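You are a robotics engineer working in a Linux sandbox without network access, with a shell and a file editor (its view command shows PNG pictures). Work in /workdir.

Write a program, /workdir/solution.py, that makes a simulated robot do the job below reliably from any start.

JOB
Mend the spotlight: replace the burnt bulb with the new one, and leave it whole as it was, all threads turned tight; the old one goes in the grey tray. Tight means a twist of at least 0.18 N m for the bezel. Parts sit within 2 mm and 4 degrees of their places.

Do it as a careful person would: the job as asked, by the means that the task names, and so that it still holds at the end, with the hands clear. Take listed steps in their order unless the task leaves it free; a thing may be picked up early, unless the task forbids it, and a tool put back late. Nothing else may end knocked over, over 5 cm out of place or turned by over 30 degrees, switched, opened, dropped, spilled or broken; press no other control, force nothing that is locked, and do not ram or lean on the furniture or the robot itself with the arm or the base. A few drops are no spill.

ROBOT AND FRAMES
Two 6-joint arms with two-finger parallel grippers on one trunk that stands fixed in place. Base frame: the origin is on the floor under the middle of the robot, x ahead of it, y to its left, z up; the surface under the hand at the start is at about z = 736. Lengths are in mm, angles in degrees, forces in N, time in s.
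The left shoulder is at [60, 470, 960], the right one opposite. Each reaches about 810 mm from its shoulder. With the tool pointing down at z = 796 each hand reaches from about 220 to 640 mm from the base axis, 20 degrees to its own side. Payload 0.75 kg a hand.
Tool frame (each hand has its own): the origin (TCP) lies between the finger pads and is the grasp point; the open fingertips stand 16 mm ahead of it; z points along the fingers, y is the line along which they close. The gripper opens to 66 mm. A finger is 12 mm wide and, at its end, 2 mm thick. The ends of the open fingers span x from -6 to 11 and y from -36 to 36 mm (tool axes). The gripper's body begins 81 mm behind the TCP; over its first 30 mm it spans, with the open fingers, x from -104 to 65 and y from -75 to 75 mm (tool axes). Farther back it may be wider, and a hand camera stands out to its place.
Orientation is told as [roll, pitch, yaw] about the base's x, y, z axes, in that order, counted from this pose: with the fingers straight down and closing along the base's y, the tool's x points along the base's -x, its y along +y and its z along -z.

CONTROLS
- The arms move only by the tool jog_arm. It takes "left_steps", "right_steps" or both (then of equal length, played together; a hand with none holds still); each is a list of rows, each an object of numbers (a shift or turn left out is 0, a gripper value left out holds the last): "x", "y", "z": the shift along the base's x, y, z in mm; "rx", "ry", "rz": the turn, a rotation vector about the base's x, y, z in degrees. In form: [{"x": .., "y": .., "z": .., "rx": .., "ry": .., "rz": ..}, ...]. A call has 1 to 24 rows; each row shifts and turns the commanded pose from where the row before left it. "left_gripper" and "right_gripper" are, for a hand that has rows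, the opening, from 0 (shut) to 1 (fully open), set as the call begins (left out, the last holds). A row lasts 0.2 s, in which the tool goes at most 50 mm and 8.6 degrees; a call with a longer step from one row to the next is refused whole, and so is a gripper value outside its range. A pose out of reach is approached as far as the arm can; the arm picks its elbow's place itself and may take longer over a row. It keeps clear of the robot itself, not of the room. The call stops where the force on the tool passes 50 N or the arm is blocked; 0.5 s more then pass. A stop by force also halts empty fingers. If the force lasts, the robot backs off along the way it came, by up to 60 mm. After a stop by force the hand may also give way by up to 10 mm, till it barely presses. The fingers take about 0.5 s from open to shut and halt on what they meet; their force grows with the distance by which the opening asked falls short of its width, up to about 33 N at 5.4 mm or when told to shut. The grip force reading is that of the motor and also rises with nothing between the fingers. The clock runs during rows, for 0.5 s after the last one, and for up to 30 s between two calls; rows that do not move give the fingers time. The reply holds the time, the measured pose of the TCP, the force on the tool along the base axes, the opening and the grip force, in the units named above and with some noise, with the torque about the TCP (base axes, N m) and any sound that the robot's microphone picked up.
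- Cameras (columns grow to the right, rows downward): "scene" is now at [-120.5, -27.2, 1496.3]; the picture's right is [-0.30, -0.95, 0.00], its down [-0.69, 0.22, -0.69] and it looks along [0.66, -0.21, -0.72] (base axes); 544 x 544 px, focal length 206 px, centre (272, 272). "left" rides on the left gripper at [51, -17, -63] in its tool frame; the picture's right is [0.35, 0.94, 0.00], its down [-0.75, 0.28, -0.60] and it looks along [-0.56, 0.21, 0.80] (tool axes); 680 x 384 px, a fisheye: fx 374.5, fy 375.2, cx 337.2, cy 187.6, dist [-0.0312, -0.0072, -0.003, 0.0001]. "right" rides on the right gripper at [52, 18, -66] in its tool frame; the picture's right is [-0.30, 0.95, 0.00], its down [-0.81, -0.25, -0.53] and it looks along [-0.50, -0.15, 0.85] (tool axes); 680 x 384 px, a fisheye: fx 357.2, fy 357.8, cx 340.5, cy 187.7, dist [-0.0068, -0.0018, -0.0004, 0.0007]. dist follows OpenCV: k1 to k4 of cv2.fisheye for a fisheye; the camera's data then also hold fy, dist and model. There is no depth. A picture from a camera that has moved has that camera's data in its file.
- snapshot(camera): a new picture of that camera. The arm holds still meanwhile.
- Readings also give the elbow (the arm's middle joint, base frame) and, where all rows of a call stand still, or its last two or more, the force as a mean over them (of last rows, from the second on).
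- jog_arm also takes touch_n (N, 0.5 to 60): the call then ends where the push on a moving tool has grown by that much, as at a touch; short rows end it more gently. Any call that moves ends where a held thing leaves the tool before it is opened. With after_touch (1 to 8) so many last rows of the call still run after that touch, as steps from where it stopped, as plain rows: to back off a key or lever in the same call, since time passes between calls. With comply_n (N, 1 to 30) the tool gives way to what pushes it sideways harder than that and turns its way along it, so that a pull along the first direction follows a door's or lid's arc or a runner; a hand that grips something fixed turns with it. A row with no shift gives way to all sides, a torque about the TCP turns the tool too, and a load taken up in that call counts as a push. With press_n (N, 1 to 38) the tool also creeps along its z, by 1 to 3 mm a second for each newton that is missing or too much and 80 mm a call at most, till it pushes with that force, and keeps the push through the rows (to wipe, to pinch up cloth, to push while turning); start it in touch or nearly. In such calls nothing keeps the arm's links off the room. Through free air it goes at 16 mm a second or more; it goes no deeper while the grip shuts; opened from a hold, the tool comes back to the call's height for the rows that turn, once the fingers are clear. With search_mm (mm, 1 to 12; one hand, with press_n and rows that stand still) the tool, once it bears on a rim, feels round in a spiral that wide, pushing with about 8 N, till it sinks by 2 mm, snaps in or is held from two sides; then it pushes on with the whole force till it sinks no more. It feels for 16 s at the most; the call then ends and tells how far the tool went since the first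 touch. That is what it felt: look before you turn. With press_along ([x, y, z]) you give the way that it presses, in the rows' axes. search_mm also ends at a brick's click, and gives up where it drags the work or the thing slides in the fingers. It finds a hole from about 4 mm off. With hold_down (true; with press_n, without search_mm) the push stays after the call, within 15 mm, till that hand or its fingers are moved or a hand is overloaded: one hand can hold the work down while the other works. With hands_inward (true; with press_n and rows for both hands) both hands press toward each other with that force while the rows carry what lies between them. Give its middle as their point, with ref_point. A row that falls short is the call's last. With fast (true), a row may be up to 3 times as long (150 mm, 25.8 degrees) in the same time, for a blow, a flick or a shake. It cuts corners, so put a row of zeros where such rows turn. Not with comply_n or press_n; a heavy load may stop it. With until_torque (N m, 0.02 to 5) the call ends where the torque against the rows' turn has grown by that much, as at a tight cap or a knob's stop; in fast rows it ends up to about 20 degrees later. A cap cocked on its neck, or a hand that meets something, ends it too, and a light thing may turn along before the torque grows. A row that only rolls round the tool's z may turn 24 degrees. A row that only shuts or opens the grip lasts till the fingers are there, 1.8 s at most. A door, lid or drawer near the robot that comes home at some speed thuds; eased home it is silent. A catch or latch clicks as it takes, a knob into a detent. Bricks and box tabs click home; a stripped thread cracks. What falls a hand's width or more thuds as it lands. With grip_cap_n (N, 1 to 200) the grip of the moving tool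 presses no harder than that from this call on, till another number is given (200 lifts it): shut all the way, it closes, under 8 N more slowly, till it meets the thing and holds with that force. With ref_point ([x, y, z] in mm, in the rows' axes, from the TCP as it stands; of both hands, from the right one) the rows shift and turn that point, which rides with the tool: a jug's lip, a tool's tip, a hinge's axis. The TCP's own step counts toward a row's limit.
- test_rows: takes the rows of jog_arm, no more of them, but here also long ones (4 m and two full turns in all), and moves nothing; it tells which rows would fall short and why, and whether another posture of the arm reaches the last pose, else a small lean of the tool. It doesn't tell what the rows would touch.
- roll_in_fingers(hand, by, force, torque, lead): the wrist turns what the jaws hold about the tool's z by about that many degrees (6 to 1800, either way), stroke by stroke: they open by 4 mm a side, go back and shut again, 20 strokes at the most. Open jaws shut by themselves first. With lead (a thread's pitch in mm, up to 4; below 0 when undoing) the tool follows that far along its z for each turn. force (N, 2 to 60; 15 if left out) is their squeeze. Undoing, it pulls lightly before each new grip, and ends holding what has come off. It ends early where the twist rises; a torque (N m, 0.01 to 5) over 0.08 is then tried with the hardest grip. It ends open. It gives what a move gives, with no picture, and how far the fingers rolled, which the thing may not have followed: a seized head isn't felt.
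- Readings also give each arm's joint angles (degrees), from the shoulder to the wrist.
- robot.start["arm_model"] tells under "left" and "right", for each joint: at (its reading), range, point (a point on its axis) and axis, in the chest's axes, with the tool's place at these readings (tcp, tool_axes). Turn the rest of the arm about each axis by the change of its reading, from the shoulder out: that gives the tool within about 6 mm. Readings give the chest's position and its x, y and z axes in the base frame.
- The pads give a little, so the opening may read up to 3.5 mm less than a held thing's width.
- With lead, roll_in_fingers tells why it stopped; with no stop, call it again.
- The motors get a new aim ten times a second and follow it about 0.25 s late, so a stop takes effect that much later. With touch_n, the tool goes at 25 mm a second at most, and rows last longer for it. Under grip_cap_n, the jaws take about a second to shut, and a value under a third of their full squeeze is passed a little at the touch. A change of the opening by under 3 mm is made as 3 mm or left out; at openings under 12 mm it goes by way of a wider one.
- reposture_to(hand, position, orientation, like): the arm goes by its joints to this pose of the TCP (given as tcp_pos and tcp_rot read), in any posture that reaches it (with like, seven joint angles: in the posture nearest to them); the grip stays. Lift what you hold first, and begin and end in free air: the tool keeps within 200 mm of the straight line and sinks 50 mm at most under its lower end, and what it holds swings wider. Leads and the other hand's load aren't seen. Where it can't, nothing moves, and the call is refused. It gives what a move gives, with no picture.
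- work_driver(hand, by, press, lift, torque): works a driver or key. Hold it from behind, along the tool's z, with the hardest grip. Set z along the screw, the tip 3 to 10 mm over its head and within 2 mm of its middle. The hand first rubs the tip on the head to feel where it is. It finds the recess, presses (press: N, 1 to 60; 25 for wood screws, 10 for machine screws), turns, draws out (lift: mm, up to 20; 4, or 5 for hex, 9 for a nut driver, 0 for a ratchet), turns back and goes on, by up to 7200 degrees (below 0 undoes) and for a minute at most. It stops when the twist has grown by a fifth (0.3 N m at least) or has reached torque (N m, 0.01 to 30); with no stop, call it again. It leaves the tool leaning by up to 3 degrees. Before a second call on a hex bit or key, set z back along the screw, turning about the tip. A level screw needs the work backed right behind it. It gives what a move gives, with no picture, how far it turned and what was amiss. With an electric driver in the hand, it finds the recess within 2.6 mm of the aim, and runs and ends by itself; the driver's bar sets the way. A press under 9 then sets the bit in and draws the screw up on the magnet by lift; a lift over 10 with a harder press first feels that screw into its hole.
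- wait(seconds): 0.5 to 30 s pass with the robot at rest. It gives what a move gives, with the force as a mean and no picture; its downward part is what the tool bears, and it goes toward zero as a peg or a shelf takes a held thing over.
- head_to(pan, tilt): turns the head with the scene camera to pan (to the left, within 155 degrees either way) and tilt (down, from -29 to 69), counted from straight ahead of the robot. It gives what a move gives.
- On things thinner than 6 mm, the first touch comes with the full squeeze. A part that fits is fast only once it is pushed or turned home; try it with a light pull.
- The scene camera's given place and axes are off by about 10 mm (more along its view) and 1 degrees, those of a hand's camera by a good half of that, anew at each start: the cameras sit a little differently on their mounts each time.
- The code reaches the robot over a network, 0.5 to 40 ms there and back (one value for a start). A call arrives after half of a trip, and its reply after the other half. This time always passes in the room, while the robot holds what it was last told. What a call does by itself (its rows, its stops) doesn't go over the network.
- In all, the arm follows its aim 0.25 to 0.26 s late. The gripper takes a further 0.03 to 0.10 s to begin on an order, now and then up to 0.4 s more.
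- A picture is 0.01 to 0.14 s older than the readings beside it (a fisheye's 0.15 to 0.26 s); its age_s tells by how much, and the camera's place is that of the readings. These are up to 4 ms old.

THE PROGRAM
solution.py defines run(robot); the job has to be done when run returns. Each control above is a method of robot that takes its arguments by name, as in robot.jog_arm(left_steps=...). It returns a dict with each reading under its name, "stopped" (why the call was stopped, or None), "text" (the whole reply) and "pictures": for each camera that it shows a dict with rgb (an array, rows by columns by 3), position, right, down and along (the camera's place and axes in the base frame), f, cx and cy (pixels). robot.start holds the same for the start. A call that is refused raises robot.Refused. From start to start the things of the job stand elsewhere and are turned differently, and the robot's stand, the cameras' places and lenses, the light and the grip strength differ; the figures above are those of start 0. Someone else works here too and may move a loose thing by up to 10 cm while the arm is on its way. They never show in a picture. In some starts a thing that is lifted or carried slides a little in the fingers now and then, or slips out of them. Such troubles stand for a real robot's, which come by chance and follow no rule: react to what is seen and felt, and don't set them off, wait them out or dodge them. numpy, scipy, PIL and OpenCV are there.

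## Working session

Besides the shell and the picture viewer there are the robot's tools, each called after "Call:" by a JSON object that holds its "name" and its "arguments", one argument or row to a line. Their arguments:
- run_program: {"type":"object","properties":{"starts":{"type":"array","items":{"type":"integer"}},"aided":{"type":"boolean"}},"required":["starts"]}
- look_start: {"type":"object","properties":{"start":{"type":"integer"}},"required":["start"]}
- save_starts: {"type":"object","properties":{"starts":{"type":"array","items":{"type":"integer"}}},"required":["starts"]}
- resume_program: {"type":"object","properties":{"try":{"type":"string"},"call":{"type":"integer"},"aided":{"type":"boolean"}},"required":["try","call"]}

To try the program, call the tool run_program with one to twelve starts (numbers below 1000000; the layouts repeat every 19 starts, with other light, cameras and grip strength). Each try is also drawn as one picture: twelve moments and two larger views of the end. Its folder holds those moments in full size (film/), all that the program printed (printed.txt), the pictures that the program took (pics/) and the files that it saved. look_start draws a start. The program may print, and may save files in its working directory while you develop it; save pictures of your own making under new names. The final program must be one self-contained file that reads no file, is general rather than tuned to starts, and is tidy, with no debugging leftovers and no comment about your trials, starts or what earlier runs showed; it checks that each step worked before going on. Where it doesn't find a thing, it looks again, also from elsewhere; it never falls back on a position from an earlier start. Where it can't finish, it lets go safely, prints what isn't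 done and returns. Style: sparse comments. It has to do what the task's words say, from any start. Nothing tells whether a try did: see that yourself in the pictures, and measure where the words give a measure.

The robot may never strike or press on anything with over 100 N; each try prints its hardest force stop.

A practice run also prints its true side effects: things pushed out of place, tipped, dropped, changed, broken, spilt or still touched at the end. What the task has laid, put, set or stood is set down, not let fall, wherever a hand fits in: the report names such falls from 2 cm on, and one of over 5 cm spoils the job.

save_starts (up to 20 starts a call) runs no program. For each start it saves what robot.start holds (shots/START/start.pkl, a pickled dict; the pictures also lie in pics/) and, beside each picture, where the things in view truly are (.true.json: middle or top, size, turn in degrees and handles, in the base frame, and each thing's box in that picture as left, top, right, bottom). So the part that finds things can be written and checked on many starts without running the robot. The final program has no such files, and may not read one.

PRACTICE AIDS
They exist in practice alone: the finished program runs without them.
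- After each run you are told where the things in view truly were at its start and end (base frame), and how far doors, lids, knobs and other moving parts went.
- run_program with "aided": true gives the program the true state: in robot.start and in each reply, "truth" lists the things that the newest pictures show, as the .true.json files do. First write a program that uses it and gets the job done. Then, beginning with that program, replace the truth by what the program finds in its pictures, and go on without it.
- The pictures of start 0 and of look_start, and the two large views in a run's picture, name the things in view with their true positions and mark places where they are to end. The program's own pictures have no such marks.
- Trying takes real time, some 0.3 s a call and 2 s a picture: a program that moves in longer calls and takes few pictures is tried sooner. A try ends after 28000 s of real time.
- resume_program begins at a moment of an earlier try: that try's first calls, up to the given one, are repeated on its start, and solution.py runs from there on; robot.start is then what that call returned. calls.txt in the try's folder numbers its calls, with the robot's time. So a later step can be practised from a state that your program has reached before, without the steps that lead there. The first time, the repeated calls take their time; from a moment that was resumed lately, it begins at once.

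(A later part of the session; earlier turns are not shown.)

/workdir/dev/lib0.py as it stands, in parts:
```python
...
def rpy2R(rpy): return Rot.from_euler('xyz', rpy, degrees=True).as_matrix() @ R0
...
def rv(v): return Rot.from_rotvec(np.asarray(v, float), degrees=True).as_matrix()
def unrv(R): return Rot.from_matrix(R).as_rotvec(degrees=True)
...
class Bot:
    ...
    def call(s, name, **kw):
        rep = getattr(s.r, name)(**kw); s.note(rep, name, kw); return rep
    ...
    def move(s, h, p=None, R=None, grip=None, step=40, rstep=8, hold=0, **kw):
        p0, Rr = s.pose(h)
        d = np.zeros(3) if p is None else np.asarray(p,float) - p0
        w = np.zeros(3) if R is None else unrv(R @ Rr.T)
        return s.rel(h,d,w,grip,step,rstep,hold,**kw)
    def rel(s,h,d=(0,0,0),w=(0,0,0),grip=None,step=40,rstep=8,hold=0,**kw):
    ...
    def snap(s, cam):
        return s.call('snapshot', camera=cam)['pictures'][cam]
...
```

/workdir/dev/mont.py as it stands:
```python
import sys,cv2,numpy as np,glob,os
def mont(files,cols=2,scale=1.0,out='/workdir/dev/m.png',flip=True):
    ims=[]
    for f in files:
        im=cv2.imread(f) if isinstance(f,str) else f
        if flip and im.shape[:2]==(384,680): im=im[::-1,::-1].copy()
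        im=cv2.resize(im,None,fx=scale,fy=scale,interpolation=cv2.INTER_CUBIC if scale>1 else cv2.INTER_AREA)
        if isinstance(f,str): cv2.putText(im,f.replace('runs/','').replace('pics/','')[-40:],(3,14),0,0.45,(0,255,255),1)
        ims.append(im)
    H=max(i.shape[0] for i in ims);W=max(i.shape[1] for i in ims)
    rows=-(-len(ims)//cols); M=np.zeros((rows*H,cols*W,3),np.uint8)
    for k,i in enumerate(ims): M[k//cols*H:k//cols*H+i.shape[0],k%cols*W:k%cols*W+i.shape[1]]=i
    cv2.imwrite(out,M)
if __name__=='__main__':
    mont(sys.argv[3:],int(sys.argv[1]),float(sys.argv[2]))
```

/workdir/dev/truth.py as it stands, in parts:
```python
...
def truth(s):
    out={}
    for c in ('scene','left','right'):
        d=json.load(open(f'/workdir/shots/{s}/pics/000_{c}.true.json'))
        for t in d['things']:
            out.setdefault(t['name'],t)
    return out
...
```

View /workdir/dev/m.png

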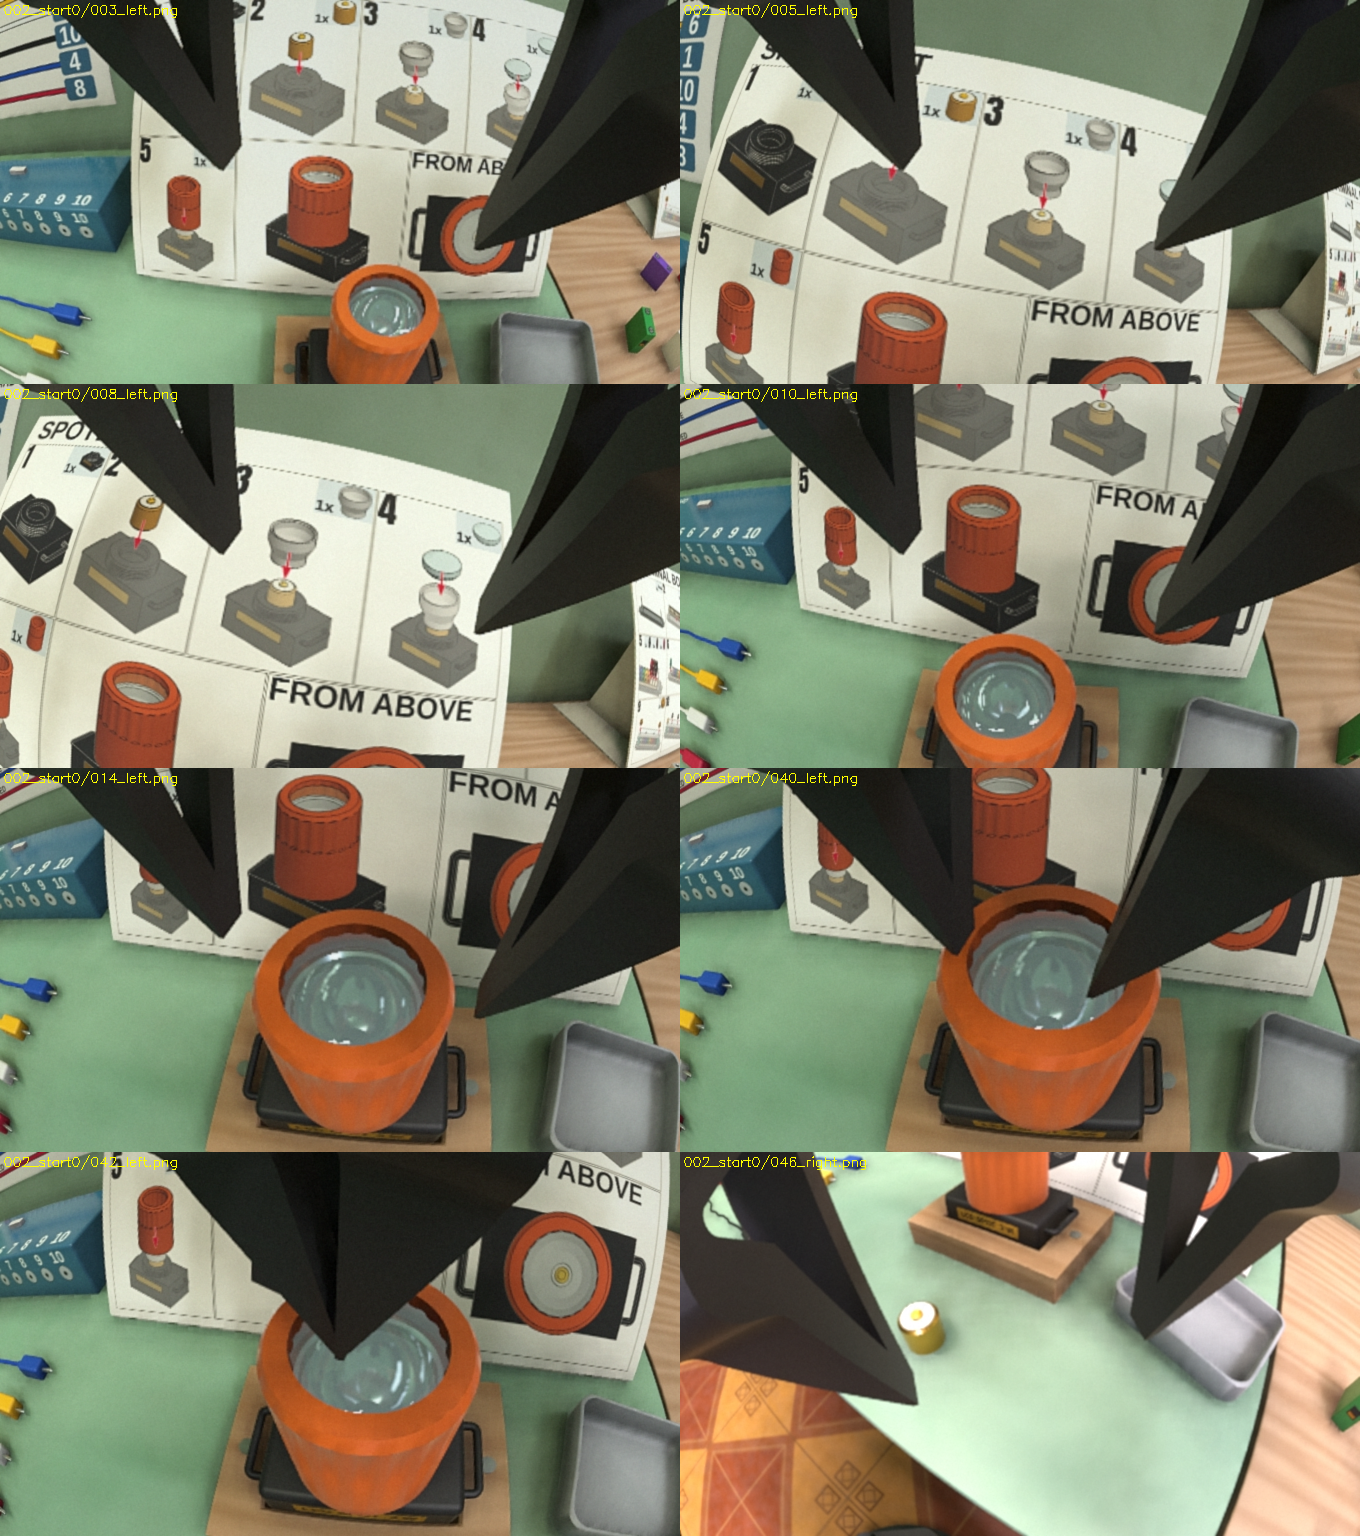

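```bash
cd /workdir; cat > dev/kin.py <<'E'
class Kin:
    def __init__(s, m, chest):
        k=[0,1,3,4,5,6]; s.k=k
        s.at=np.array(m['at'])[k]; s.pt=np.array(m['point'])[k]+chest; s.ax=np.array(m['axis'])[k]
        s.ax/=np.linalg.norm(s.ax,axis=1)[:,None]
        s.rng=np.array(m['range'])[k]
        s.tcp=np.array(m['tcp'])+chest; s.R=Rot.from_matrix(np.array(m['tool_axes']).T).as_matrix()
    def fk(s,q):
        R=np.eye(3); t=np.zeros(3); A=[];P=[]
        for a,p,d in zip(s.ax,s.pt,np.asarray(q)-s.at):
            A.append(R@a);P.append(R@p+t)
            Q=cv2.Rodrigues(a*np.radians(d))[0]; t=t+R@(p-Q@p); R=R@Q
        p=R@s.tcp+t; A=np.array(A);P=np.array(P)
        return p,R@s.R,np.vstack([np.cross(A,p-P).T*np.pi/180,A.T])
    def ik(s,p,R,q):
        q=np.array(q,float)
        for _ in range(30):
            p0,Rr,J=s.fk(q); e=np.r_[p-p0,unrv(R@Rr.T)]
            if np.abs(e).max()<1e-3: break
            d=np.linalg.solve(J,e); q+=d*min(1,20/np.abs(d).max())
        return q
    def q(s,rep,h):
        return s.ik(np.array(rep[h+'_tcp_pos']),rpy2R(rep[h+'_tcp_rot']),np.array(rep[h+'_joint angles'])[s.k])
    def tau(s,rep,h):
        J=s.fk(s.q(rep,h))[2]
        return J[:3].T@np.array(rep[h+'_ft_force'])*180/np.pi/1000+J[3:].T@np.array(rep[h+'_ft_torque'])
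E
cat > dev/a1.py <<'E'
import sys
exec(open('/workdir/dev/lib0.py').read()); exec(open('/workdir/dev/kin.py').read())
log=pickle.load(open(sys.argv[1]+'/log.pkl','rb')); h=sys.argv[2]
st=log[0][2]; K=Kin(st['arm_model'][h],np.array([0,0,960.]))
p=np.array(st[h+'_tcp_pos']);R=rpy2R(st[h+'_tcp_rot'])
for n,kw,r in log[1:]:
    if n!='jog_arm' or h+'_steps' not in kw: continue
    for row in kw[h+'_steps']:
        p=p+[row.get(k,0) for k in 'xyz']; R=rv([row.get(k,0) for k in('rx','ry','rz')])@R
    q=K.q(r,h); qc=K.ik(p,R,q)
    print(p-r[h+'_tcp_pos'],'q',q,'dq',qc-q,'tau',K.tau(r,h))
E
python3 dev/a1.py runs/002_start0 left
```

```text
[ 2.8 -4.9 -0.6] q [47.33 26.7  72.36 -9.19 69.52 39.91] dq [ 0.31  0.98 -1.4  -0.48  0.17  0.01] tau [-1.35  1.79  5.9   0.02  4.19  0.04]
[ 2.3  0.4 -4.1] q [ 45.62  27.54  80.49 -33.36  42.1   54.28] dq [ 0.03  0.76 -0.4  -0.98  0.25  0.72] tau [ 0.74 -3.31 -3.07 -0.31 -0.95  0.03]
[ 1.7 -4.8  3.2] q [ 49.57  39.28  62.06 -32.39  50.72  53.93] dq [ 0.3   1.22 -2.82  0.25  1.82 -0.46] tau [-1.78  1.71  5.53  0.46  3.87 -0.05]
[0.9 1.  1.7] q [42.77 50.97 33.58 -0.75 95.39 42.55] dq [-0.31  0.73 -1.71  0.5   1.35 -0.03] tau [-0.16  4.    6.77 -0.13  5.88  0.01]
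[1.4 1.1 1.5] q [42.74 50.97 33.55 -0.54 95.5  42.44] dq [-0.28  0.73 -1.68  0.29  1.23  0.08] tau [-0.43  2.61  4.85 -0.17  4.35 -0.01]
[1.4 1.1 1.5] q [42.74 50.97 33.55 -0.54 95.5  42.44] dq [-0.28  0.73 -1.68  0.29  1.23  0.08] tau [ 0.1   2.78  4.79 -0.02  4.17 -0.03]
[ 3.4  0.1 16.1] q [42.18 51.26 45.7   0.02 84.85 42.42] dq [-0.34 -1.46 -0.32  0.3   0.31 -0.32] tau [ 0.92 -3.   -6.67  0.29 -5.32  0.02]
[ 4.1 -0.5 17.3] q [42.12 51.25 45.95  0.02 84.61 42.35] dq [-0.35 -1.2  -1.05  0.3   0.77 -0.32] tau [ 0.52 -2.72 -6.69  0.1  -5.45  0.02]
[ 4.1 -1.7 17.6] q [41.94 51.32 45.86  0.08 84.7  42.16] dq [-0.23 -1.03 -1.44  0.24  0.91 -0.2 ] tau [ 0.25  1.6  -0.07  0.02 -1.07  0.04]
[ 4.1 -2.  15.3] q [41.84 51.25 45.56  0.09 84.93 42.07] dq [-0.21 -0.7  -1.63  0.23  0.91 -0.17] tau [0.45 4.08 4.65 0.07 2.53 0.02]
[ 4.7 -2.5 15.2] q [41.78 51.23 45.57  0.08 84.94 42.01] dq [-0.21 -0.42 -2.13  0.23  1.14 -0.17] tau [-0.03  3.59  3.29 -0.05  1.35  0.04]
[ 3.6 -2.5 15.2] q [41.77 51.26 45.52  0.08 84.96 42.  ] dq [-0.14 -0.7  -1.59  0.23  0.88 -0.1 ] tau [-0.13  0.56 -0.83 -0.12 -1.21  0.04]
[ 2.6 -2.5 15.6] q [41.77 51.27 45.57  0.08 84.9  42.  ] dq [-0.07 -0.98 -1.15  0.23  0.71 -0.03] tau [ 0.17 -2.68 -6.58  0.02 -5.37  0.02]
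[ 2.  -2.6 16.6] q [41.79 51.19 45.91  0.08 84.63 42.02] dq [-0.02 -1.15 -1.01  0.23  0.75  0.01] tau [-0.06 -2.68 -6.8  -0.09 -5.61 -0.01]
[ 1.7 -3.4 19.1] q [41.78 51.28 46.24  0.07 84.5  42.01] dq [ 0.05 -1.48 -0.87  0.25  0.65  0.09] tau [-0.44 -2.42 -7.02 -0.26 -5.97 -0.05]
[ 3.2 -2.3 20.5] q [41.79 50.72 47.58  0.15 83.66 42.11] dq [-0.1  -1.36 -1.38  0.17  1.11 -0.16] tau [ 0.82 -3.03 -7.65  0.25 -6.19  0.02]
[ 3.5 -0.4 20.4] q [41.8  50.62 47.74  0.15 83.59 42.12] dq [-0.27 -1.69 -0.73  0.17  0.8  -0.33] tau [ 0.36 -2.53 -7.25  0.08 -6.01  0.02]
[ 3.6 -2.5 20.2] q [41.8  50.57 47.81  0.15 83.58 42.12] dq [-0.11 -1.21 -1.6   0.17  1.19 -0.17] tau [ 0.04  0.02 -3.63 -0.02 -3.93  0.01]
[ 4.2 -4.4 20.1] q [41.85 50.6  47.73  0.14 83.77 42.07] dq [-0.02 -0.8  -2.36  0.18  1.39  0.03] tau [-0.23  3.59  2.84 -0.15  0.8   0.01]
[ 4.2 -4.4 20.2] q [41.83 50.59 47.37  0.21 84.2  42.04] dq [ 0.01 -0.86 -2.27  0.11  1.29  0.07] tau [-0.34  4.34  3.56 -0.1   1.16 -0.01]
[ 4.3 -4.4 20.8] q [41.84 50.51 47.26  0.21 84.4  42.05] dq [ 0.   -0.83 -2.45  0.11  1.43  0.06] tau [-0.03  4.42  3.66  0.04  1.19 -0.02]
[ 4.  -4.4 21.1] q [41.82 50.67 46.64  0.2  85.   42.13] dq [ 0.02 -1.04 -2.11  0.12  1.16 -0.02] tau [-0.3   4.73  3.84 -0.1   1.23  0.01]
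[ 4.1 -4.6 22. ] q [41.84 50.63 46.5   0.13 85.25 42.15] dq [ 0.   -1.05 -2.26  0.19  1.26 -0.04] tau [ 0.06  4.21  3.18  0.06  0.83 -0.01]
[ 4.1 -4.6 19.9] q [41.84 50.63 46.49  0.13 85.26 42.15] dq [ 0.   -1.   -1.96  0.19  0.9  -0.04] tau [-0.17  1.53 -1.04 -0.02 -1.89  0.04]
[ 4.1 -4.5 17.9] q [41.82 50.57 46.59  0.2  85.15 42.13] dq [ 0.02 -0.89 -1.77  0.12  0.68 -0.02] tau [-0.26  3.34  2.85 -0.07  1.25  0.02]
[ 2.9 -3.4 16.1] q [41.84 50.54 46.67  0.16 84.6  42.16] dq [ 0.   -0.81 -1.57  0.16  0.89 -0.05] tau [-0.18 -2.78 -6.53 -0.02 -5.23 -0.01]
[ 3.1 -3.3 16.2] q [41.86 50.6  46.96  0.16 84.25 42.18] dq [-0.02 -0.81 -1.59  0.16  0.91 -0.08] tau [-0.49 -2.98 -6.87 -0.13 -5.44  0.01]
[ 3.2 -3.6 18. ] q [41.84 50.6  47.33  0.16 83.89 42.16] dq [-0.   -0.8  -1.95  0.16  1.27 -0.06] tau [-0.45 -2.97 -6.95 -0.09 -5.51 -0.02]
[ 3.1 -3.7 18. ] q [41.83 50.6  47.32  0.15 83.9  42.05] dq [ 0.01 -0.8  -1.95  0.17  1.26  0.05] tau [-0.15  1.12 -1.22  0.05 -2.01  0.03]
```

```bash
cd /workdir; cat > dev/txt.py <<'E'
import pickle,sys
log=pickle.load(open(sys.argv[1]+'/log.pkl','rb'))
for i,(n,kw,r) in enumerate(log):
    ex=[l for l in r['text'].split('\n') if not l.startswith(('left_','right_','t:','chest','head','taken')) and 'joints allow' not in l]
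    if ex: print(i,n,ex)
E
python3 dev/txt.py runs/002_start0
cat > dev/e2.py <<'E'
def main(b):
    b.move('right',[330,-200,1050],rpy2R([0,0,0]))
    h='left'
    r=b.call('test_rows',left_steps=[{'x':100,'y':-300,'z':-50},{'x':50},{'x':50},{'z':-100}]); print(r['text'], r.keys())
    b.move(h,[420,130,900],rpy2R([0,0,0]))
    for k in range(3): b.rel(h,hold=3)
    b.call('wait',seconds=5)
    b.rel(h)
    for d in ([0,0,50],[0,0,-50],[0,0,50],[0,0,-50]): b.rel(h,d,step=25); b.rel(h)
    for d in ([0,0,50],[0,0,-50],[0,0,50],[0,0,-50]): b.rel(h,d,step=4); b.rel(h)
    for d in ([50,0,0],[-50,0,0],[0,50,0],[0,-50,0]): b.rel(h,d,step=4); b.rel(h)
    for k in range(8): b.rel(h,[0,0,2])
    for k in range(8): b.rel(h,[0,0,-2])
    b.rel(h,[0,80,-100],step=10)
    b.rel(h,[0,-80,100],step=10)
E
cat dev/lib0.py dev/e2.py > solution.py
```

```text
(no output)
```

Call:
{"name": "run_program", "arguments": {
  "starts": [0],
  "aided": true
}}

```text
start 0: the program ran to its end; ended at 69 s after 50 calls; force stops 0; side effects: none; picture: runs/003_start0/film.png
truly, at the start (base frame, mm): new bulb middle [372.0, 52.0, 750.0], turned -159.0 degrees; reflector middle [479.0, 91.0, 813.0], turned -76.0 degrees; lens middle [479.0, 91.0, 834.0], turned -76.0 degrees; bezel middle [479.0, 91.0, 811.0], turned -76.0 degrees; grey tray top [508.0, -63.0, 740.0], turned -92.0 degrees; lamp body middle [479.0, 91.0, 766.0], turned -76.0 degrees; red plug middle [332.0, 324.0, 743.0], turned -76.0 degrees; black plug middle [292.0, 319.0, 743.0], turned -76.0 degrees; white plug middle [368.0, 345.0, 743.0], turned -76.0 degrees; yellow plug middle [406.0, 361.0, 743.0], turned -76.0 degrees; blue plug middle [447.0, 359.0, 743.0], turned -76.0 degrees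; lamp leaflet middle [642.0, 138.0, 860.0], turned -80.0 degrees; terminal block middle [415.0, -238.0, 754.0], turned -76.0 degrees; scrap tray middle [508.0, -63.0, 748.0], turned -92.0 degrees; terminal block middle [440.0, -277.0, 754.0], turned -58.0 degrees; terminal block middle [539.0, -192.0, 754.0], turned -98.0 degrees
truly, at the end (base frame, mm): new bulb middle [372.0, 52.0, 750.0], turned -159.0 degrees; reflector middle [479.0, 91.0, 813.0], turned -76.0 degrees; lens middle [479.0, 91.0, 834.0], turned -76.0 degrees; bezel middle [479.0, 91.0, 811.0], turned -76.0 degrees; grey tray top [508.0, -63.0, 740.0], turned -92.0 degrees; lamp body middle [479.0, 91.0, 766.0], turned -76.0 degrees; lamp leaflet middle [642.0, 138.0, 860.0], turned -80.0 degrees; red plug middle [332.0, 324.0, 743.0], turned -76.0 degrees; scrap tray middle [508.0, -63.0, 748.0], turned -92.0 degrees; white plug middle [368.0, 345.0, 743.0], turned -76.0 degrees; black plug middle [292.0, 319.0, 743.0], turned -76.0 degrees; blue plug middle [447.0, 359.0, 743.0], turned -76.0 degrees; yellow plug middle [406.0, 361.0, 743.0], turned -76.0 degrees; terminal block middle [415.0, -238.0, 754.0], turned -76.0 degrees; terminal block middle [440.0, -277.0, 754.0], turned -58.0 degrees; terminal block middle [411.0, -342.0, 754.0], turned -54.0 degrees
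left hand would fall short: row 1, 2, 3, 4 (row 1: the arm is stretched; short by 157.0 mm and 0.0 degrees; no clear posture reaches the last pose from here) dict_keys(['stopped', 'text', 'left hand would fall short', 'truth', 'pictures'])
```

```bash
cd /workdir; sed -i "s/print(p-r\[h+'_tcp_pos'\],'q',q,'dq',qc-q,'tau',K.tau(r,h))/print(np.sum([[row.get(k,0) for k in 'xyz'] for row in kw[h+'_steps']],0),len(kw[h+'_steps']),r[h+'_tcp_pos'],p-r[h+'_tcp_pos'],'q',q[[0,1,2,4]],'dq',qc-q,r[h+'_ft_force'])/" dev/a1.py; python3 dev/a1.py runs/003_start0 left;python3 dev/txt.py runs/003_start0
```

```text
[  53.1  -71.  -128. ] 4 [416.5, 134.4, 902.4] [ 3.6 -4.5 -2.4] q [43.32 30.54 76.13 73.79] dq [ 0.03  0.99 -1.22  0.16 -0.19 -0.21] [-12.4, 13.9, -0.9]
[0. 0. 0.] 4 [417.3, 133.6, 901.5] [ 2.8 -3.7 -1.5] q [43.32 30.72 76.   73.6 ] dq [ 0.03  0.81 -1.09  0.15  0.   -0.21] [-13.0, 13.8, -0.7]
[0. 0. 0.] 4 [417.3, 133.6, 901.5] [ 2.8 -3.7 -1.5] q [43.32 30.72 76.   73.6 ] dq [ 0.03  0.81 -1.09  0.15  0.   -0.21] [-12.1, 13.7, -0.9]
[0. 0. 0.] 4 [417.3, 133.6, 901.5] [ 2.8 -3.7 -1.5] q [43.32 30.72 76.   73.6 ] dq [ 0.03  0.81 -1.09  0.15  0.   -0.21] [-12.8, 13.1, -0.8]
[0. 0. 0.] 1 [417.3, 133.5, 901.5] [ 2.8 -3.6 -1.5] q [43.33 30.73 75.98 73.61] dq [ 0.02  0.79 -1.06  0.15 -0.01 -0.22] [-13.5, 13.1, -0.9]
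[ 0.  0. 50.] 2 [418.3, 132.8, 931.1] [ 1.8 -2.9 18.9] q [43.3  30.76 70.13 81.2 ] dq [ 0.05 -1.53 -1.12  0.12  0.6  -0.25] [-1.5, 0.7, -7.9]
[0. 0. 0.] 1 [418.0, 133.0, 931.8] [ 2.1 -3.1 18.2] q [43.34 30.71 70.09 81.36] dq [ 0.02 -1.48 -1.07  0.2   0.43 -0.3 ] [-2.8, 2.6, -8.3]
[  0.   0. -50.] 2 [419.5, 131.4, 904.4] [ 0.6 -1.5 -4.4] q [43.35 30.72 75.41 73.54] dq [-0.    0.8  -0.5   0.21  0.06 -0.26] [3.5, -3.5, 6.3]
[0. 0. 0.] 1 [419.7, 131.5, 903.6] [ 0.4 -1.6 -3.6] q [43.3  30.74 75.55 73.32] dq [ 0.05  0.79 -0.64  0.13  0.28 -0.19] [4.4, -2.9, 5.6]
[ 0.  0. 50.] 2 [417.3, 133.8, 931.2] [ 2.8 -3.9 18.8] q [43.32 30.5  70.55 81.11] dq [ 0.03 -1.27 -1.53  0.2   0.69 -0.29] [-1.1, 0.4, -7.8]
[0. 0. 0.] 1 [417.2, 133.9, 932.1] [ 2.9 -4.  17.9] q [43.32 30.44 70.48 81.23] dq [ 0.03 -1.21 -1.47  0.2   0.56 -0.29] [-1.5, -0.6, -7.8]
[  0.   0. -50.] 2 [419.2, 131.8, 904.0] [ 0.9 -1.9 -4. ] q [43.31 30.5  75.87 73.1 ] dq [ 0.04  1.02 -0.96  0.13  0.51 -0.2 ] [4.6, -3.5, 5.5]
[0. 0. 0.] 1 [419.3, 131.8, 903.6] [ 0.8 -1.9 -3.6] q [43.31 30.54 75.89 73.04] dq [ 0.05  0.98 -0.97  0.13  0.56 -0.19] [4.5, -3.7, 5.2]
[ 0.  0. 50.] 13 [418.3, 132.8, 932.6] [ 1.8 -2.9 17.4] q [43.32 30.43 70.39 80.91] dq [ 0.03 -1.2  -1.37  0.19  0.88 -0.29] [-1.5, 2.8, -8.2]
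[0. 0. 0.] 1 [418.2, 132.9, 932.6] [ 1.9 -3.  17.4] q [43.32 30.4  70.44 80.89] dq [ 0.03 -1.17 -1.42  0.19  0.9  -0.29] [-1.6, 2.9, -8.5]
[  0.   0. -50.] 13 [420.1, 130.7, 905.2] [-0.  -0.8 -5.2] q [43.36 30.56 75.53 73.16] dq [-0.01  0.96 -0.61  0.2   0.44 -0.26] [3.7, -1.7, 5.6]
[0. 0. 0.] 1 [420.0, 130.7, 905.1] [ 0.1 -0.8 -5.1] q [43.37 30.56 75.56 73.14] dq [-0.02  0.97 -0.65  0.2   0.46 -0.27] [3.8, -2.2, 6.0]
[ 0.  0. 50.] 13 [418.3, 132.8, 931.5] [ 1.8 -2.9 18.5] q [43.3  30.53 70.43 80.84] dq [ 0.05 -1.3  -1.42  0.12  0.95 -0.25] [-1.8, 1.7, -9.3]
[0. 0. 0.] 1 [418.2, 132.8, 931.5] [ 1.9 -2.9 18.5] q [43.3  30.51 70.46 80.83] dq [ 0.05 -1.28 -1.45  0.12  0.96 -0.26] [-1.8, 2.7, -8.2]
[  0.   0. -50.] 13 [419.9, 131.1, 904.4] [ 0.2 -1.2 -4.4] q [43.34 30.53 75.75 72.98] dq [ 0.01  1.   -0.84  0.2   0.62 -0.25] [2.8, -3.2, 6.6]
[0. 0. 0.] 1 [419.9, 131.1, 904.3] [ 0.2 -1.2 -4.3] q [43.34 30.53 75.76 72.96] dq [ 0.01  0.99 -0.85  0.2   0.64 -0.25] [3.1, -2.7, 5.9]
[50.  0.  0.] 13 [466.1, 131.4, 900.4] [ 4.  -1.5 -0.4] q [39.85 38.5  62.58 78.67] dq [-0.19  1.23 -2.13  0.12  1.2  -0.42] [-18.2, 14.9, -2.1]
[0. 0. 0.] 1 [466.2, 131.3, 900.4] [ 3.9 -1.4 -0.4] q [39.85 38.53 62.52 78.7 ] dq [-0.2   1.2  -2.07  0.12  1.17 -0.42] [-17.7, 15.1, -3.2]
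[-50.   0.   0.] 13 [419.9, 132.9, 885.4] [ 0.2 -3.  14.6] q [43.19 32.98 75.33 73.14] dq [ 0.16 -1.45 -0.41  0.19  0.46 -0.18] [16.5, -15.0, -1.3]
[0. 0. 0.] 1 [419.7, 133.1, 885.7] [ 0.4 -3.2 14.3] q [43.19 32.9  75.4  73.15] dq [ 0.17 -1.38 -0.48  0.19  0.45 -0.18] [16.5, -14.2, -1.0]
[ 0. 50.  0.] 13 [417.3, 179.8, 888.5] [ 2.8  0.1 11.5] q [39.13 26.5  85.78 69.03] dq [-0.28 -1.24 -0.31  0.14  0.29 -0.43] [15.3, -14.0, -1.8]
[0. 0. 0.] 1 [417.7, 180.5, 888.5] [ 2.4 -0.6 11.5] q [39.03 26.48 85.82 69.01] dq [-0.19 -1.22 -0.35  0.14  0.3  -0.43] [15.1, -12.6, -2.0]
[  0. -50.   0.] 13 [418.3, 133.6, 900.4] [ 1.8 -3.7 -0.4] q [43.24 30.54 76.53 72.69] dq [ 0.12  0.99 -1.61  0.14  0.91 -0.22] [-14.2, 13.3, -2.0]
[0. 0. 0.] 1 [418.3, 133.3, 900.5] [ 1.8 -3.4 -0.5] q [43.26 30.57 76.45 72.73] dq [ 0.09  0.95 -1.54  0.14  0.87 -0.25] [-13.9, 13.7, -2.3]
[0. 0. 2.] 1 [418.6, 133.2, 901.3] [ 1.5 -3.3  0.7] q [43.25 30.58 76.28 72.9 ] dq [ 0.11  0.83 -1.56  0.14  1.02 -0.23] [-13.2, 13.5, -2.3]
[0. 0. 2.] 1 [418.5, 133.0, 902.8] [ 1.6 -3.1  1.2] q [43.27 30.6  75.94 73.35] dq [ 0.08  0.69 -1.42  0.14  0.88 -0.26] [-14.2, 12.7, -3.3]
[0. 0. 2.] 1 [418.3, 133.1, 903.7] [ 1.8 -3.2  2.3] q [43.28 30.6  75.76 73.68] dq [ 0.07  0.57 -1.44  0.15  0.87 -0.27] [-11.9, 11.8, -3.2]
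[0. 0. 2.] 1 [418.0, 133.5, 904.8] [ 2.1 -3.6  3.2] q [43.27 30.64 75.48 74.2 ] dq [ 0.08  0.43 -1.37  0.15  0.66 -0.26] [-11.2, 11.6, -3.7]
[0. 0. 2.] 1 [417.5, 134.0, 904.9] [ 2.6 -4.1  5.1] q [43.27 30.59 75.54 74.33] dq [ 0.08  0.37 -1.64  0.16  0.85 -0.26] [-9.5, 10.1, -4.1]
[0. 0. 2.] 1 [417.7, 133.5, 907.0] [ 2.4 -3.6  5. ] q [43.3  30.57 75.16 74.73] dq [ 0.05  0.28 -1.47  0.16  0.77 -0.29] [-10.4, 10.7, -3.4]
[0. 0. 2.] 1 [417.2, 133.9, 907.3] [ 2.9 -4.   6.7] q [43.28 30.57 75.1  75.  ] dq [ 0.07  0.17 -1.62  0.09  0.81 -0.25] [-8.6, 9.6, -4.3]
[0. 0. 2.] 1 [417.6, 133.4, 908.5] [ 2.5 -3.5  7.5] q [43.32 30.58 74.84 75.18] dq [ 0.03  0.06 -1.59  0.16  0.96 -0.31] [-9.4, 9.5, -4.0]
[ 0.  0. -2.] 1 [418.0, 133.0, 909.3] [ 2.1 -3.1  4.7] q [43.29 30.6  74.65 75.28] dq [ 0.06  0.14 -1.17  0.08  0.54 -0.26] [-9.6, 8.9, -3.4]
[ 0.  0. -2.] 1 [418.4, 132.7, 909.3] [ 1.7 -2.8  2.7] q [43.28 30.6  74.64 75.14] dq [ 0.07  0.25 -0.96  0.08  0.36 -0.25] [-0.4, 0.8, 0.9]
[ 0.  0. -2.] 1 [419.3, 131.5, 909.1] [ 0.8 -1.6  0.9] q [43.34 30.66 74.58 74.79] dq [ 0.01  0.29 -0.68  0.14  0.39 -0.32] [5.4, -4.6, 3.5]
[ 0.  0. -2.] 1 [419.6, 131.4, 907.7] [ 0.5 -1.5  0.3] q [43.29 30.65 74.88 74.29] dq [ 0.06  0.42 -0.77  0.07  0.57 -0.26] [6.1, -6.8, 5.1]
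[ 0.  0. -2.] 1 [419.9, 131.1, 907.6] [ 0.2 -1.2 -1.6] q [43.32 30.59 75.   74.02] dq [ 0.03  0.59 -0.69  0.13  0.53 -0.3 ] [5.4, -4.0, 6.0]
[ 0.  0. -2.] 1 [420.1, 131.1, 906.6] [-0.  -1.2 -2.6] q [43.3  30.58 75.22 73.67] dq [ 0.05  0.71 -0.71  0.13  0.56 -0.28] [4.7, -3.5, 5.2]
[ 0.  0. -2.] 1 [420.5, 130.8, 906.2] [-0.4 -0.9 -4.2] q [43.29 30.6  75.26 73.46] dq [ 0.06  0.8  -0.55  0.13  0.45 -0.27] [3.6, -2.6, 5.3]
[ 0.  0. -2.] 1 [420.0, 130.7, 904.7] [ 0.1 -0.8 -4.7] q [43.34 30.63 75.51 73.18] dq [ 0.01  0.89 -0.6   0.13  0.42 -0.32] [3.2, -3.1, 5.8]
[   0.   80. -100.] 13 [418.2, 210.2, 803.1] [ 1.9 -0.3 -3.1] q [35.96 30.67 97.37 51.42] dq [-0.14  0.91 -0.96  0.06  0.63 -0.37] [4.2, -4.8, 4.3]
[  0. -80. 100.] 13 [417.4, 134.1, 898.6] [ 2.7 -4.2  1.4] q [43.24 30.6  76.79 72.58] dq [ 0.11  0.93 -1.87  0.07  1.02 -0.21] [-13.1, 13.1, -2.2]
2 test_rows ['left hand would fall short: row 1, 2, 3, 4 (row 1: the arm is stretched; short by 157.0 mm and 0.0 degrees; no clear posture reaches the last pose from here)']
```

```bash
cd /workdir; cat > dev/a2.py <<'E'
import sys
exec(open('/workdir/dev/lib0.py').read()); exec(open('/workdir/dev/kin.py').read())
from plot import *
h='left'; D=[]
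for run in ('002','003'):
    log=pickle.load(open(f'/workdir/runs/{run}_start0/log.pkl','rb'))
    st=log[0][2]; K=Kin(st['arm_model'][h],np.array([0,0,960.]))
    p=np.array(st[h+'_tcp_pos']);R=rpy2R(st[h+'_tcp_rot'])
    for n,kw,r in log[1:]:
        if n!='jog_arm' or h+'_steps' not in kw: continue
        for row in kw[h+'_steps']:
            p=p+[row.get(k,0) for k in 'xyz']; R=rv([row.get(k,0) for k in('rx','ry','rz')])@R
        q=K.q(r,h); qc=K.ik(p,R,q)
        pp,RR,J=K.fk(q); A=J[3:].T
        Jw=J[:3]*180/np.pi+np.cross(A,-200*RR[:,2]).T
        tau=Jw.T@np.array(r[h+'_ft_force'])/1000+A@np.array(r[h+'_ft_torque'])
        D.append(np.r_[qc-q,tau,run=='002'])
D=np.array(D)
grid([plot([(D[D[:,12]==k,j],D[D[:,12]==k,6+j]) for k in (0,1)],f'J{j+1}') for j in range(6)],3)
E
cat > dev/plot.py <<'E'
import numpy as np,cv2
COL=[(200,0,0),(0,0,220),(0,150,0),(200,0,200),(0,150,200),(0,0,0),(150,150,0),(120,120,120)]
def plot(series,title='',W=440,H=320,line=False):
    im=np.full((H,W,3),255,np.uint8)
    X=np.concatenate([np.asarray(s[0],float) for s in series]);Y=np.concatenate([np.asarray(s[1],float) for s in series])
    x0,x1,y0,y1=np.nanmin(X),np.nanmax(X)+1e-9,np.nanmin(Y),np.nanmax(Y)+1e-9
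    f=lambda x,y:(int(45+(x-x0)/(x1-x0)*(W-55)),int(H-20-(y-y0)/(y1-y0)*(H-40)))
    for t in np.linspace(0,1,5):
        x=x0+t*(x1-x0);y=y0+t*(y1-y0)
        cv2.line(im,f(x,y0),f(x,y1),(220,)*3);cv2.line(im,f(x0,y),f(x1,y),(220,)*3)
        cv2.putText(im,f'{x:.3g}',(f(x,y0)[0]-22,H-5),0,.38,(0,0,0));cv2.putText(im,f'{y:.3g}',(0,f(x0,y)[1]+3),0,.38,(0,0,0))
    for k,(xs,ys) in enumerate(series):
        P=[f(x,y) for x,y in zip(xs,ys) if np.isfinite(y)]
        for p in P: cv2.circle(im,p,2,COL[k%8],-1)
        if line and P: cv2.polylines(im,[np.array(P)],False,COL[k%8],1,cv2.LINE_AA)
    cv2.putText(im,title,(50,13),0,.45,(0,0,0)); return im
def grid(ims,cols,out='/workdir/dev/m.png'):
    ims=list(ims)
    while len(ims)%cols: ims.append(ims[0]*0)
    cv2.imwrite(out,np.vstack([np.hstack(ims[i:i+cols]) for i in range(0,len(ims),cols)]))
E
python3 dev/a2.py
```

```text
(no output)
```

View /workdir/dev/m.png

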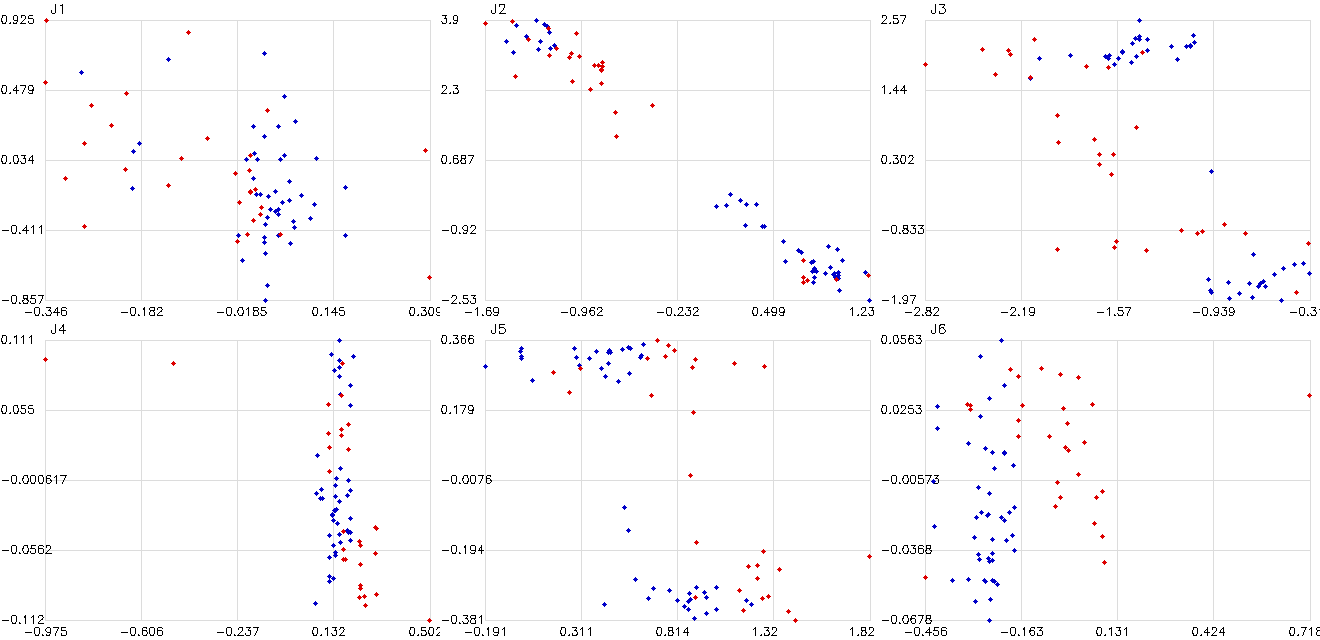

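```bash
cd /workdir; cat > dev/e3.py <<'E'
def main(b):
    b.move('right',[300,-300,1050],rpy2R([0,0,0]))
    rng=np.random.default_rng(1)
    L=np.array(b.truth['bezel']['centre'])
    for h,sg in (('left',1),('right',-1)):
        K=Kin(b.r.start['arm_model'][h],np.array([0,0,960.]))
        n=0
        while n<26:
            yaw=rng.uniform(-60,60); dist=rng.uniform(20,150)
            p=np.array([L[0]-dist*np.cos(np.radians(yaw)),L[1]-dist*np.sin(np.radians(yaw)),rng.uniform(900,960)])
            R=rpy2R([rng.uniform(-8,8),rng.uniform(-10,10),yaw+rng.uniform(-10,10)])
            if np.linalg.norm(p-200*R[:,2]-[60,470*sg,960])>595: continue
            n+=1
            b.move(h,p,R,hold=3); b.snap(h)
            if n%13==0:
                for d in ([0,0,25],[0,0,-25],[20,0,0],[-20,0,0]):
                    b.rel(h,d,hold=3); b.snap(h)
        b.move(h,[300,300*sg,1050],rpy2R([0,0,0]))
    print(b.log[-2][2]['truth'][0], b.log[-2][2]['pictures']['right'].keys())
E
cat dev/lib0.py dev/kin.py dev/e3.py > solution.py
```

```text
(no output)
```

Call:
{"name": "run_program", "arguments": {
  "starts": [6,1],
  "aided": true
}}

```text
start 6: the program ran to its end; ended at 131 s after 139 calls; force stops 0; side effects: none; picture: runs/004_start6/film.png
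truly, at the start (base frame, mm): new bulb middle [394.0, 144.0, 754.0], turned -43.0 degrees; reflector middle [447.0, 14.0, 816.0], turned -79.0 degrees; lens middle [447.0, 14.0, 835.0], turned -79.0 degrees; bezel middle [447.0, 14.0, 815.0], turned 150.0 degrees; grey tray top [415.0, -114.0, 745.0], turned -92.0 degrees; scrap tray middle [415.0, -114.0, 754.0], turned -92.0 degrees; terminal block middle [366.0, -311.0, 759.0], turned -79.0 degrees; lamp body middle [447.0, 14.0, 770.0], turned -79.0 degrees; red plug middle [313.0, 254.0, 749.0], turned -79.0 degrees; black plug middle [273.0, 252.0, 749.0], turned -79.0 degrees; terminal block middle [360.0, -355.0, 759.0], turned -73.0 degrees; white plug middle [350.0, 274.0, 749.0], turned -79.0 degrees; yellow plug middle [388.0, 288.0, 749.0], turned -79.0 degrees; terminal block middle [504.0, -289.0, 759.0], turned -48.0 degrees; blue plug middle [429.0, 284.0, 749.0], turned -79.0 degrees; terminal block middle [384.0, -403.0, 759.0], turned -79.0 degrees
truly, at the end (base frame, mm): new bulb middle [394.0, 144.0, 754.0], turned -43.0 degrees; reflector middle [447.0, 14.0, 816.0], turned -79.0 degrees; lens middle [447.0, 14.0, 835.0], turned -79.0 degrees; bezel middle [447.0, 14.0, 815.0], turned 150.0 degrees; grey tray top [415.0, -114.0, 745.0], turned -92.0 degrees; terminal block middle [366.0, -311.0, 759.0], turned -79.0 degrees; terminal block middle [360.0, -355.0, 759.0], turned -73.0 degrees; red plug middle [313.0, 254.0, 749.0], turned -79.0 degrees; white plug middle [350.0, 274.0, 749.0], turned -79.0 degrees; black plug middle [273.0, 252.0, 749.0], turned -79.0 degrees; yellow plug middle [388.0, 288.0, 749.0], turned -79.0 degrees; terminal block middle [384.0, -403.0, 759.0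], turned -79.0 degrees; blue plug middle [429.0, 284.0, 749.0], turned -79.0 degrees; terminal block middle [444.0, -390.0, 759.0], turned -88.0 degrees; terminal block middle [491.0, -356.0, 759.0], turned -108.0 degrees; terminal block middle [504.0, -289.0, 759.0], turned -48.0 degrees
{'name': 'new bulb', 'centre': [394.0, 144.0, 754.0], 'size': [25.0, 25.0, 26.0], 'yaw': -43.0, 'tilt': 0, 'foot_top_z': [741.0, 767.0]} dict_keys(['position', 'right', 'down', 'along', 'f', 'cx', 'cy', 'fy', 'dist', 'model', 'age_s', 'rgb'])

start 1: the program ran to its end; ended at 131 s after 139 calls; force stops 0; side effects: none; picture: runs/004_start1/film.png
truly, at the start (base frame, mm): new bulb middle [561.0, -29.0, 750.0], turned -48.0 degrees; reflector middle [476.0, 52.0, 806.0], turned -82.0 degrees; bezel middle [476.0, 52.0, 804.0], turned -82.0 degrees; grey tray top [399.0, -17.0, 742.0], turned -72.0 degrees; lamp body middle [476.0, 52.0, 765.0], turned -82.0 degrees; black plug middle [314.0, 299.0, 745.0], turned -82.0 degrees; red plug middle [354.0, 299.0, 745.0], turned -82.0 degrees; scrap tray middle [399.0, -17.0, 750.0], turned -72.0 degrees; white plug middle [392.0, 316.0, 745.0], turned -82.0 degrees; yellow plug middle [431.0, 329.0, 745.0], turned -82.0 degrees; blue plug middle [472.0, 322.0, 745.0], turned -82.0 degrees; terminal block middle [350.0, -263.0, 755.0], turned -98.0 degrees; terminal block middle [430.0, -245.0, 755.0], turned -130.0 degrees; terminal block middle [385.0, -314.0, 755.0], turned -82.0 degrees; lamp leaflet middle [687.0, 85.0, 865.0], turned -83.0 degrees; terminal block middle [482.0, -295.0, 755.0], turned -63.0 degrees
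truly, at the end (base frame, mm): new bulb middle [561.0, -29.0, 750.0], turned -48.0 degrees; reflector middle [476.0, 52.0, 806.0], turned -82.0 degrees; lens middle [476.0, 52.0, 824.0], turned -82.0 degrees; bezel middle [476.0, 52.0, 804.0], turned -82.0 degrees; grey tray top [399.0, -17.0, 742.0], turned -72.0 degrees; terminal block middle [350.0, -263.0, 755.0], turned -98.0 degrees; black plug middle [314.0, 299.0, 745.0], turned -82.0 degrees; terminal block middle [385.0, -314.0, 755.0], turned -82.0 degrees; red plug middle [354.0, 299.0, 745.0], turned -82.0 degrees; terminal block middle [391.0, -361.0, 755.0], turned -82.0 degrees; white plug middle [392.0, 316.0, 745.0], turned -82.0 degrees; terminal block middle [430.0, -245.0, 755.0], turned -130.0 degrees; yellow plug middle [431.0, 329.0, 745.0], turned -82.0 degrees; terminal block middle [426.0, -396.0, 755.0], turned -79.0 degrees; terminal block middle [366.0, -442.0, 755.0], turned -46.0 degrees; terminal block middle [482.0, -295.0, 755.0], turned -63.0 degrees
{'name': 'new bulb', 'centre': [561.0, -29.0, 750.0], 'size': [23.0, 23.0, 24.0], 'yaw': -48.0, 'tilt': 0, 'foot_top_z': [738.0, 762.0]} dict_keys(['position', 'right', 'down', 'along', 'f', 'cx', 'cy', 'fy', 'dist', 'model', 'age_s', 'rgb'])
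```

```bash
cd /workdir; df -h /workdir | tail -1; du -sh runs/*; python3 dev/mont.py 4 0.55 $(ls runs/004_start6/pics/*_left.png | sed -n 2,9p) $(ls runs/004_start6/pics/*_right.png | sed -n 2,5p) $(ls runs/004_start1/pics/*_left.png | sed -n 2,5p)  $(ls runs/004_start1/pics/*_right.png | sed -n 2,5p)
```

```text
/dev/vda        252G  1.6G   80G   2% /
17M	runs/002_start0
6.8M	runs/003_start0
82M	runs/004_start1
85M	runs/004_start6
```

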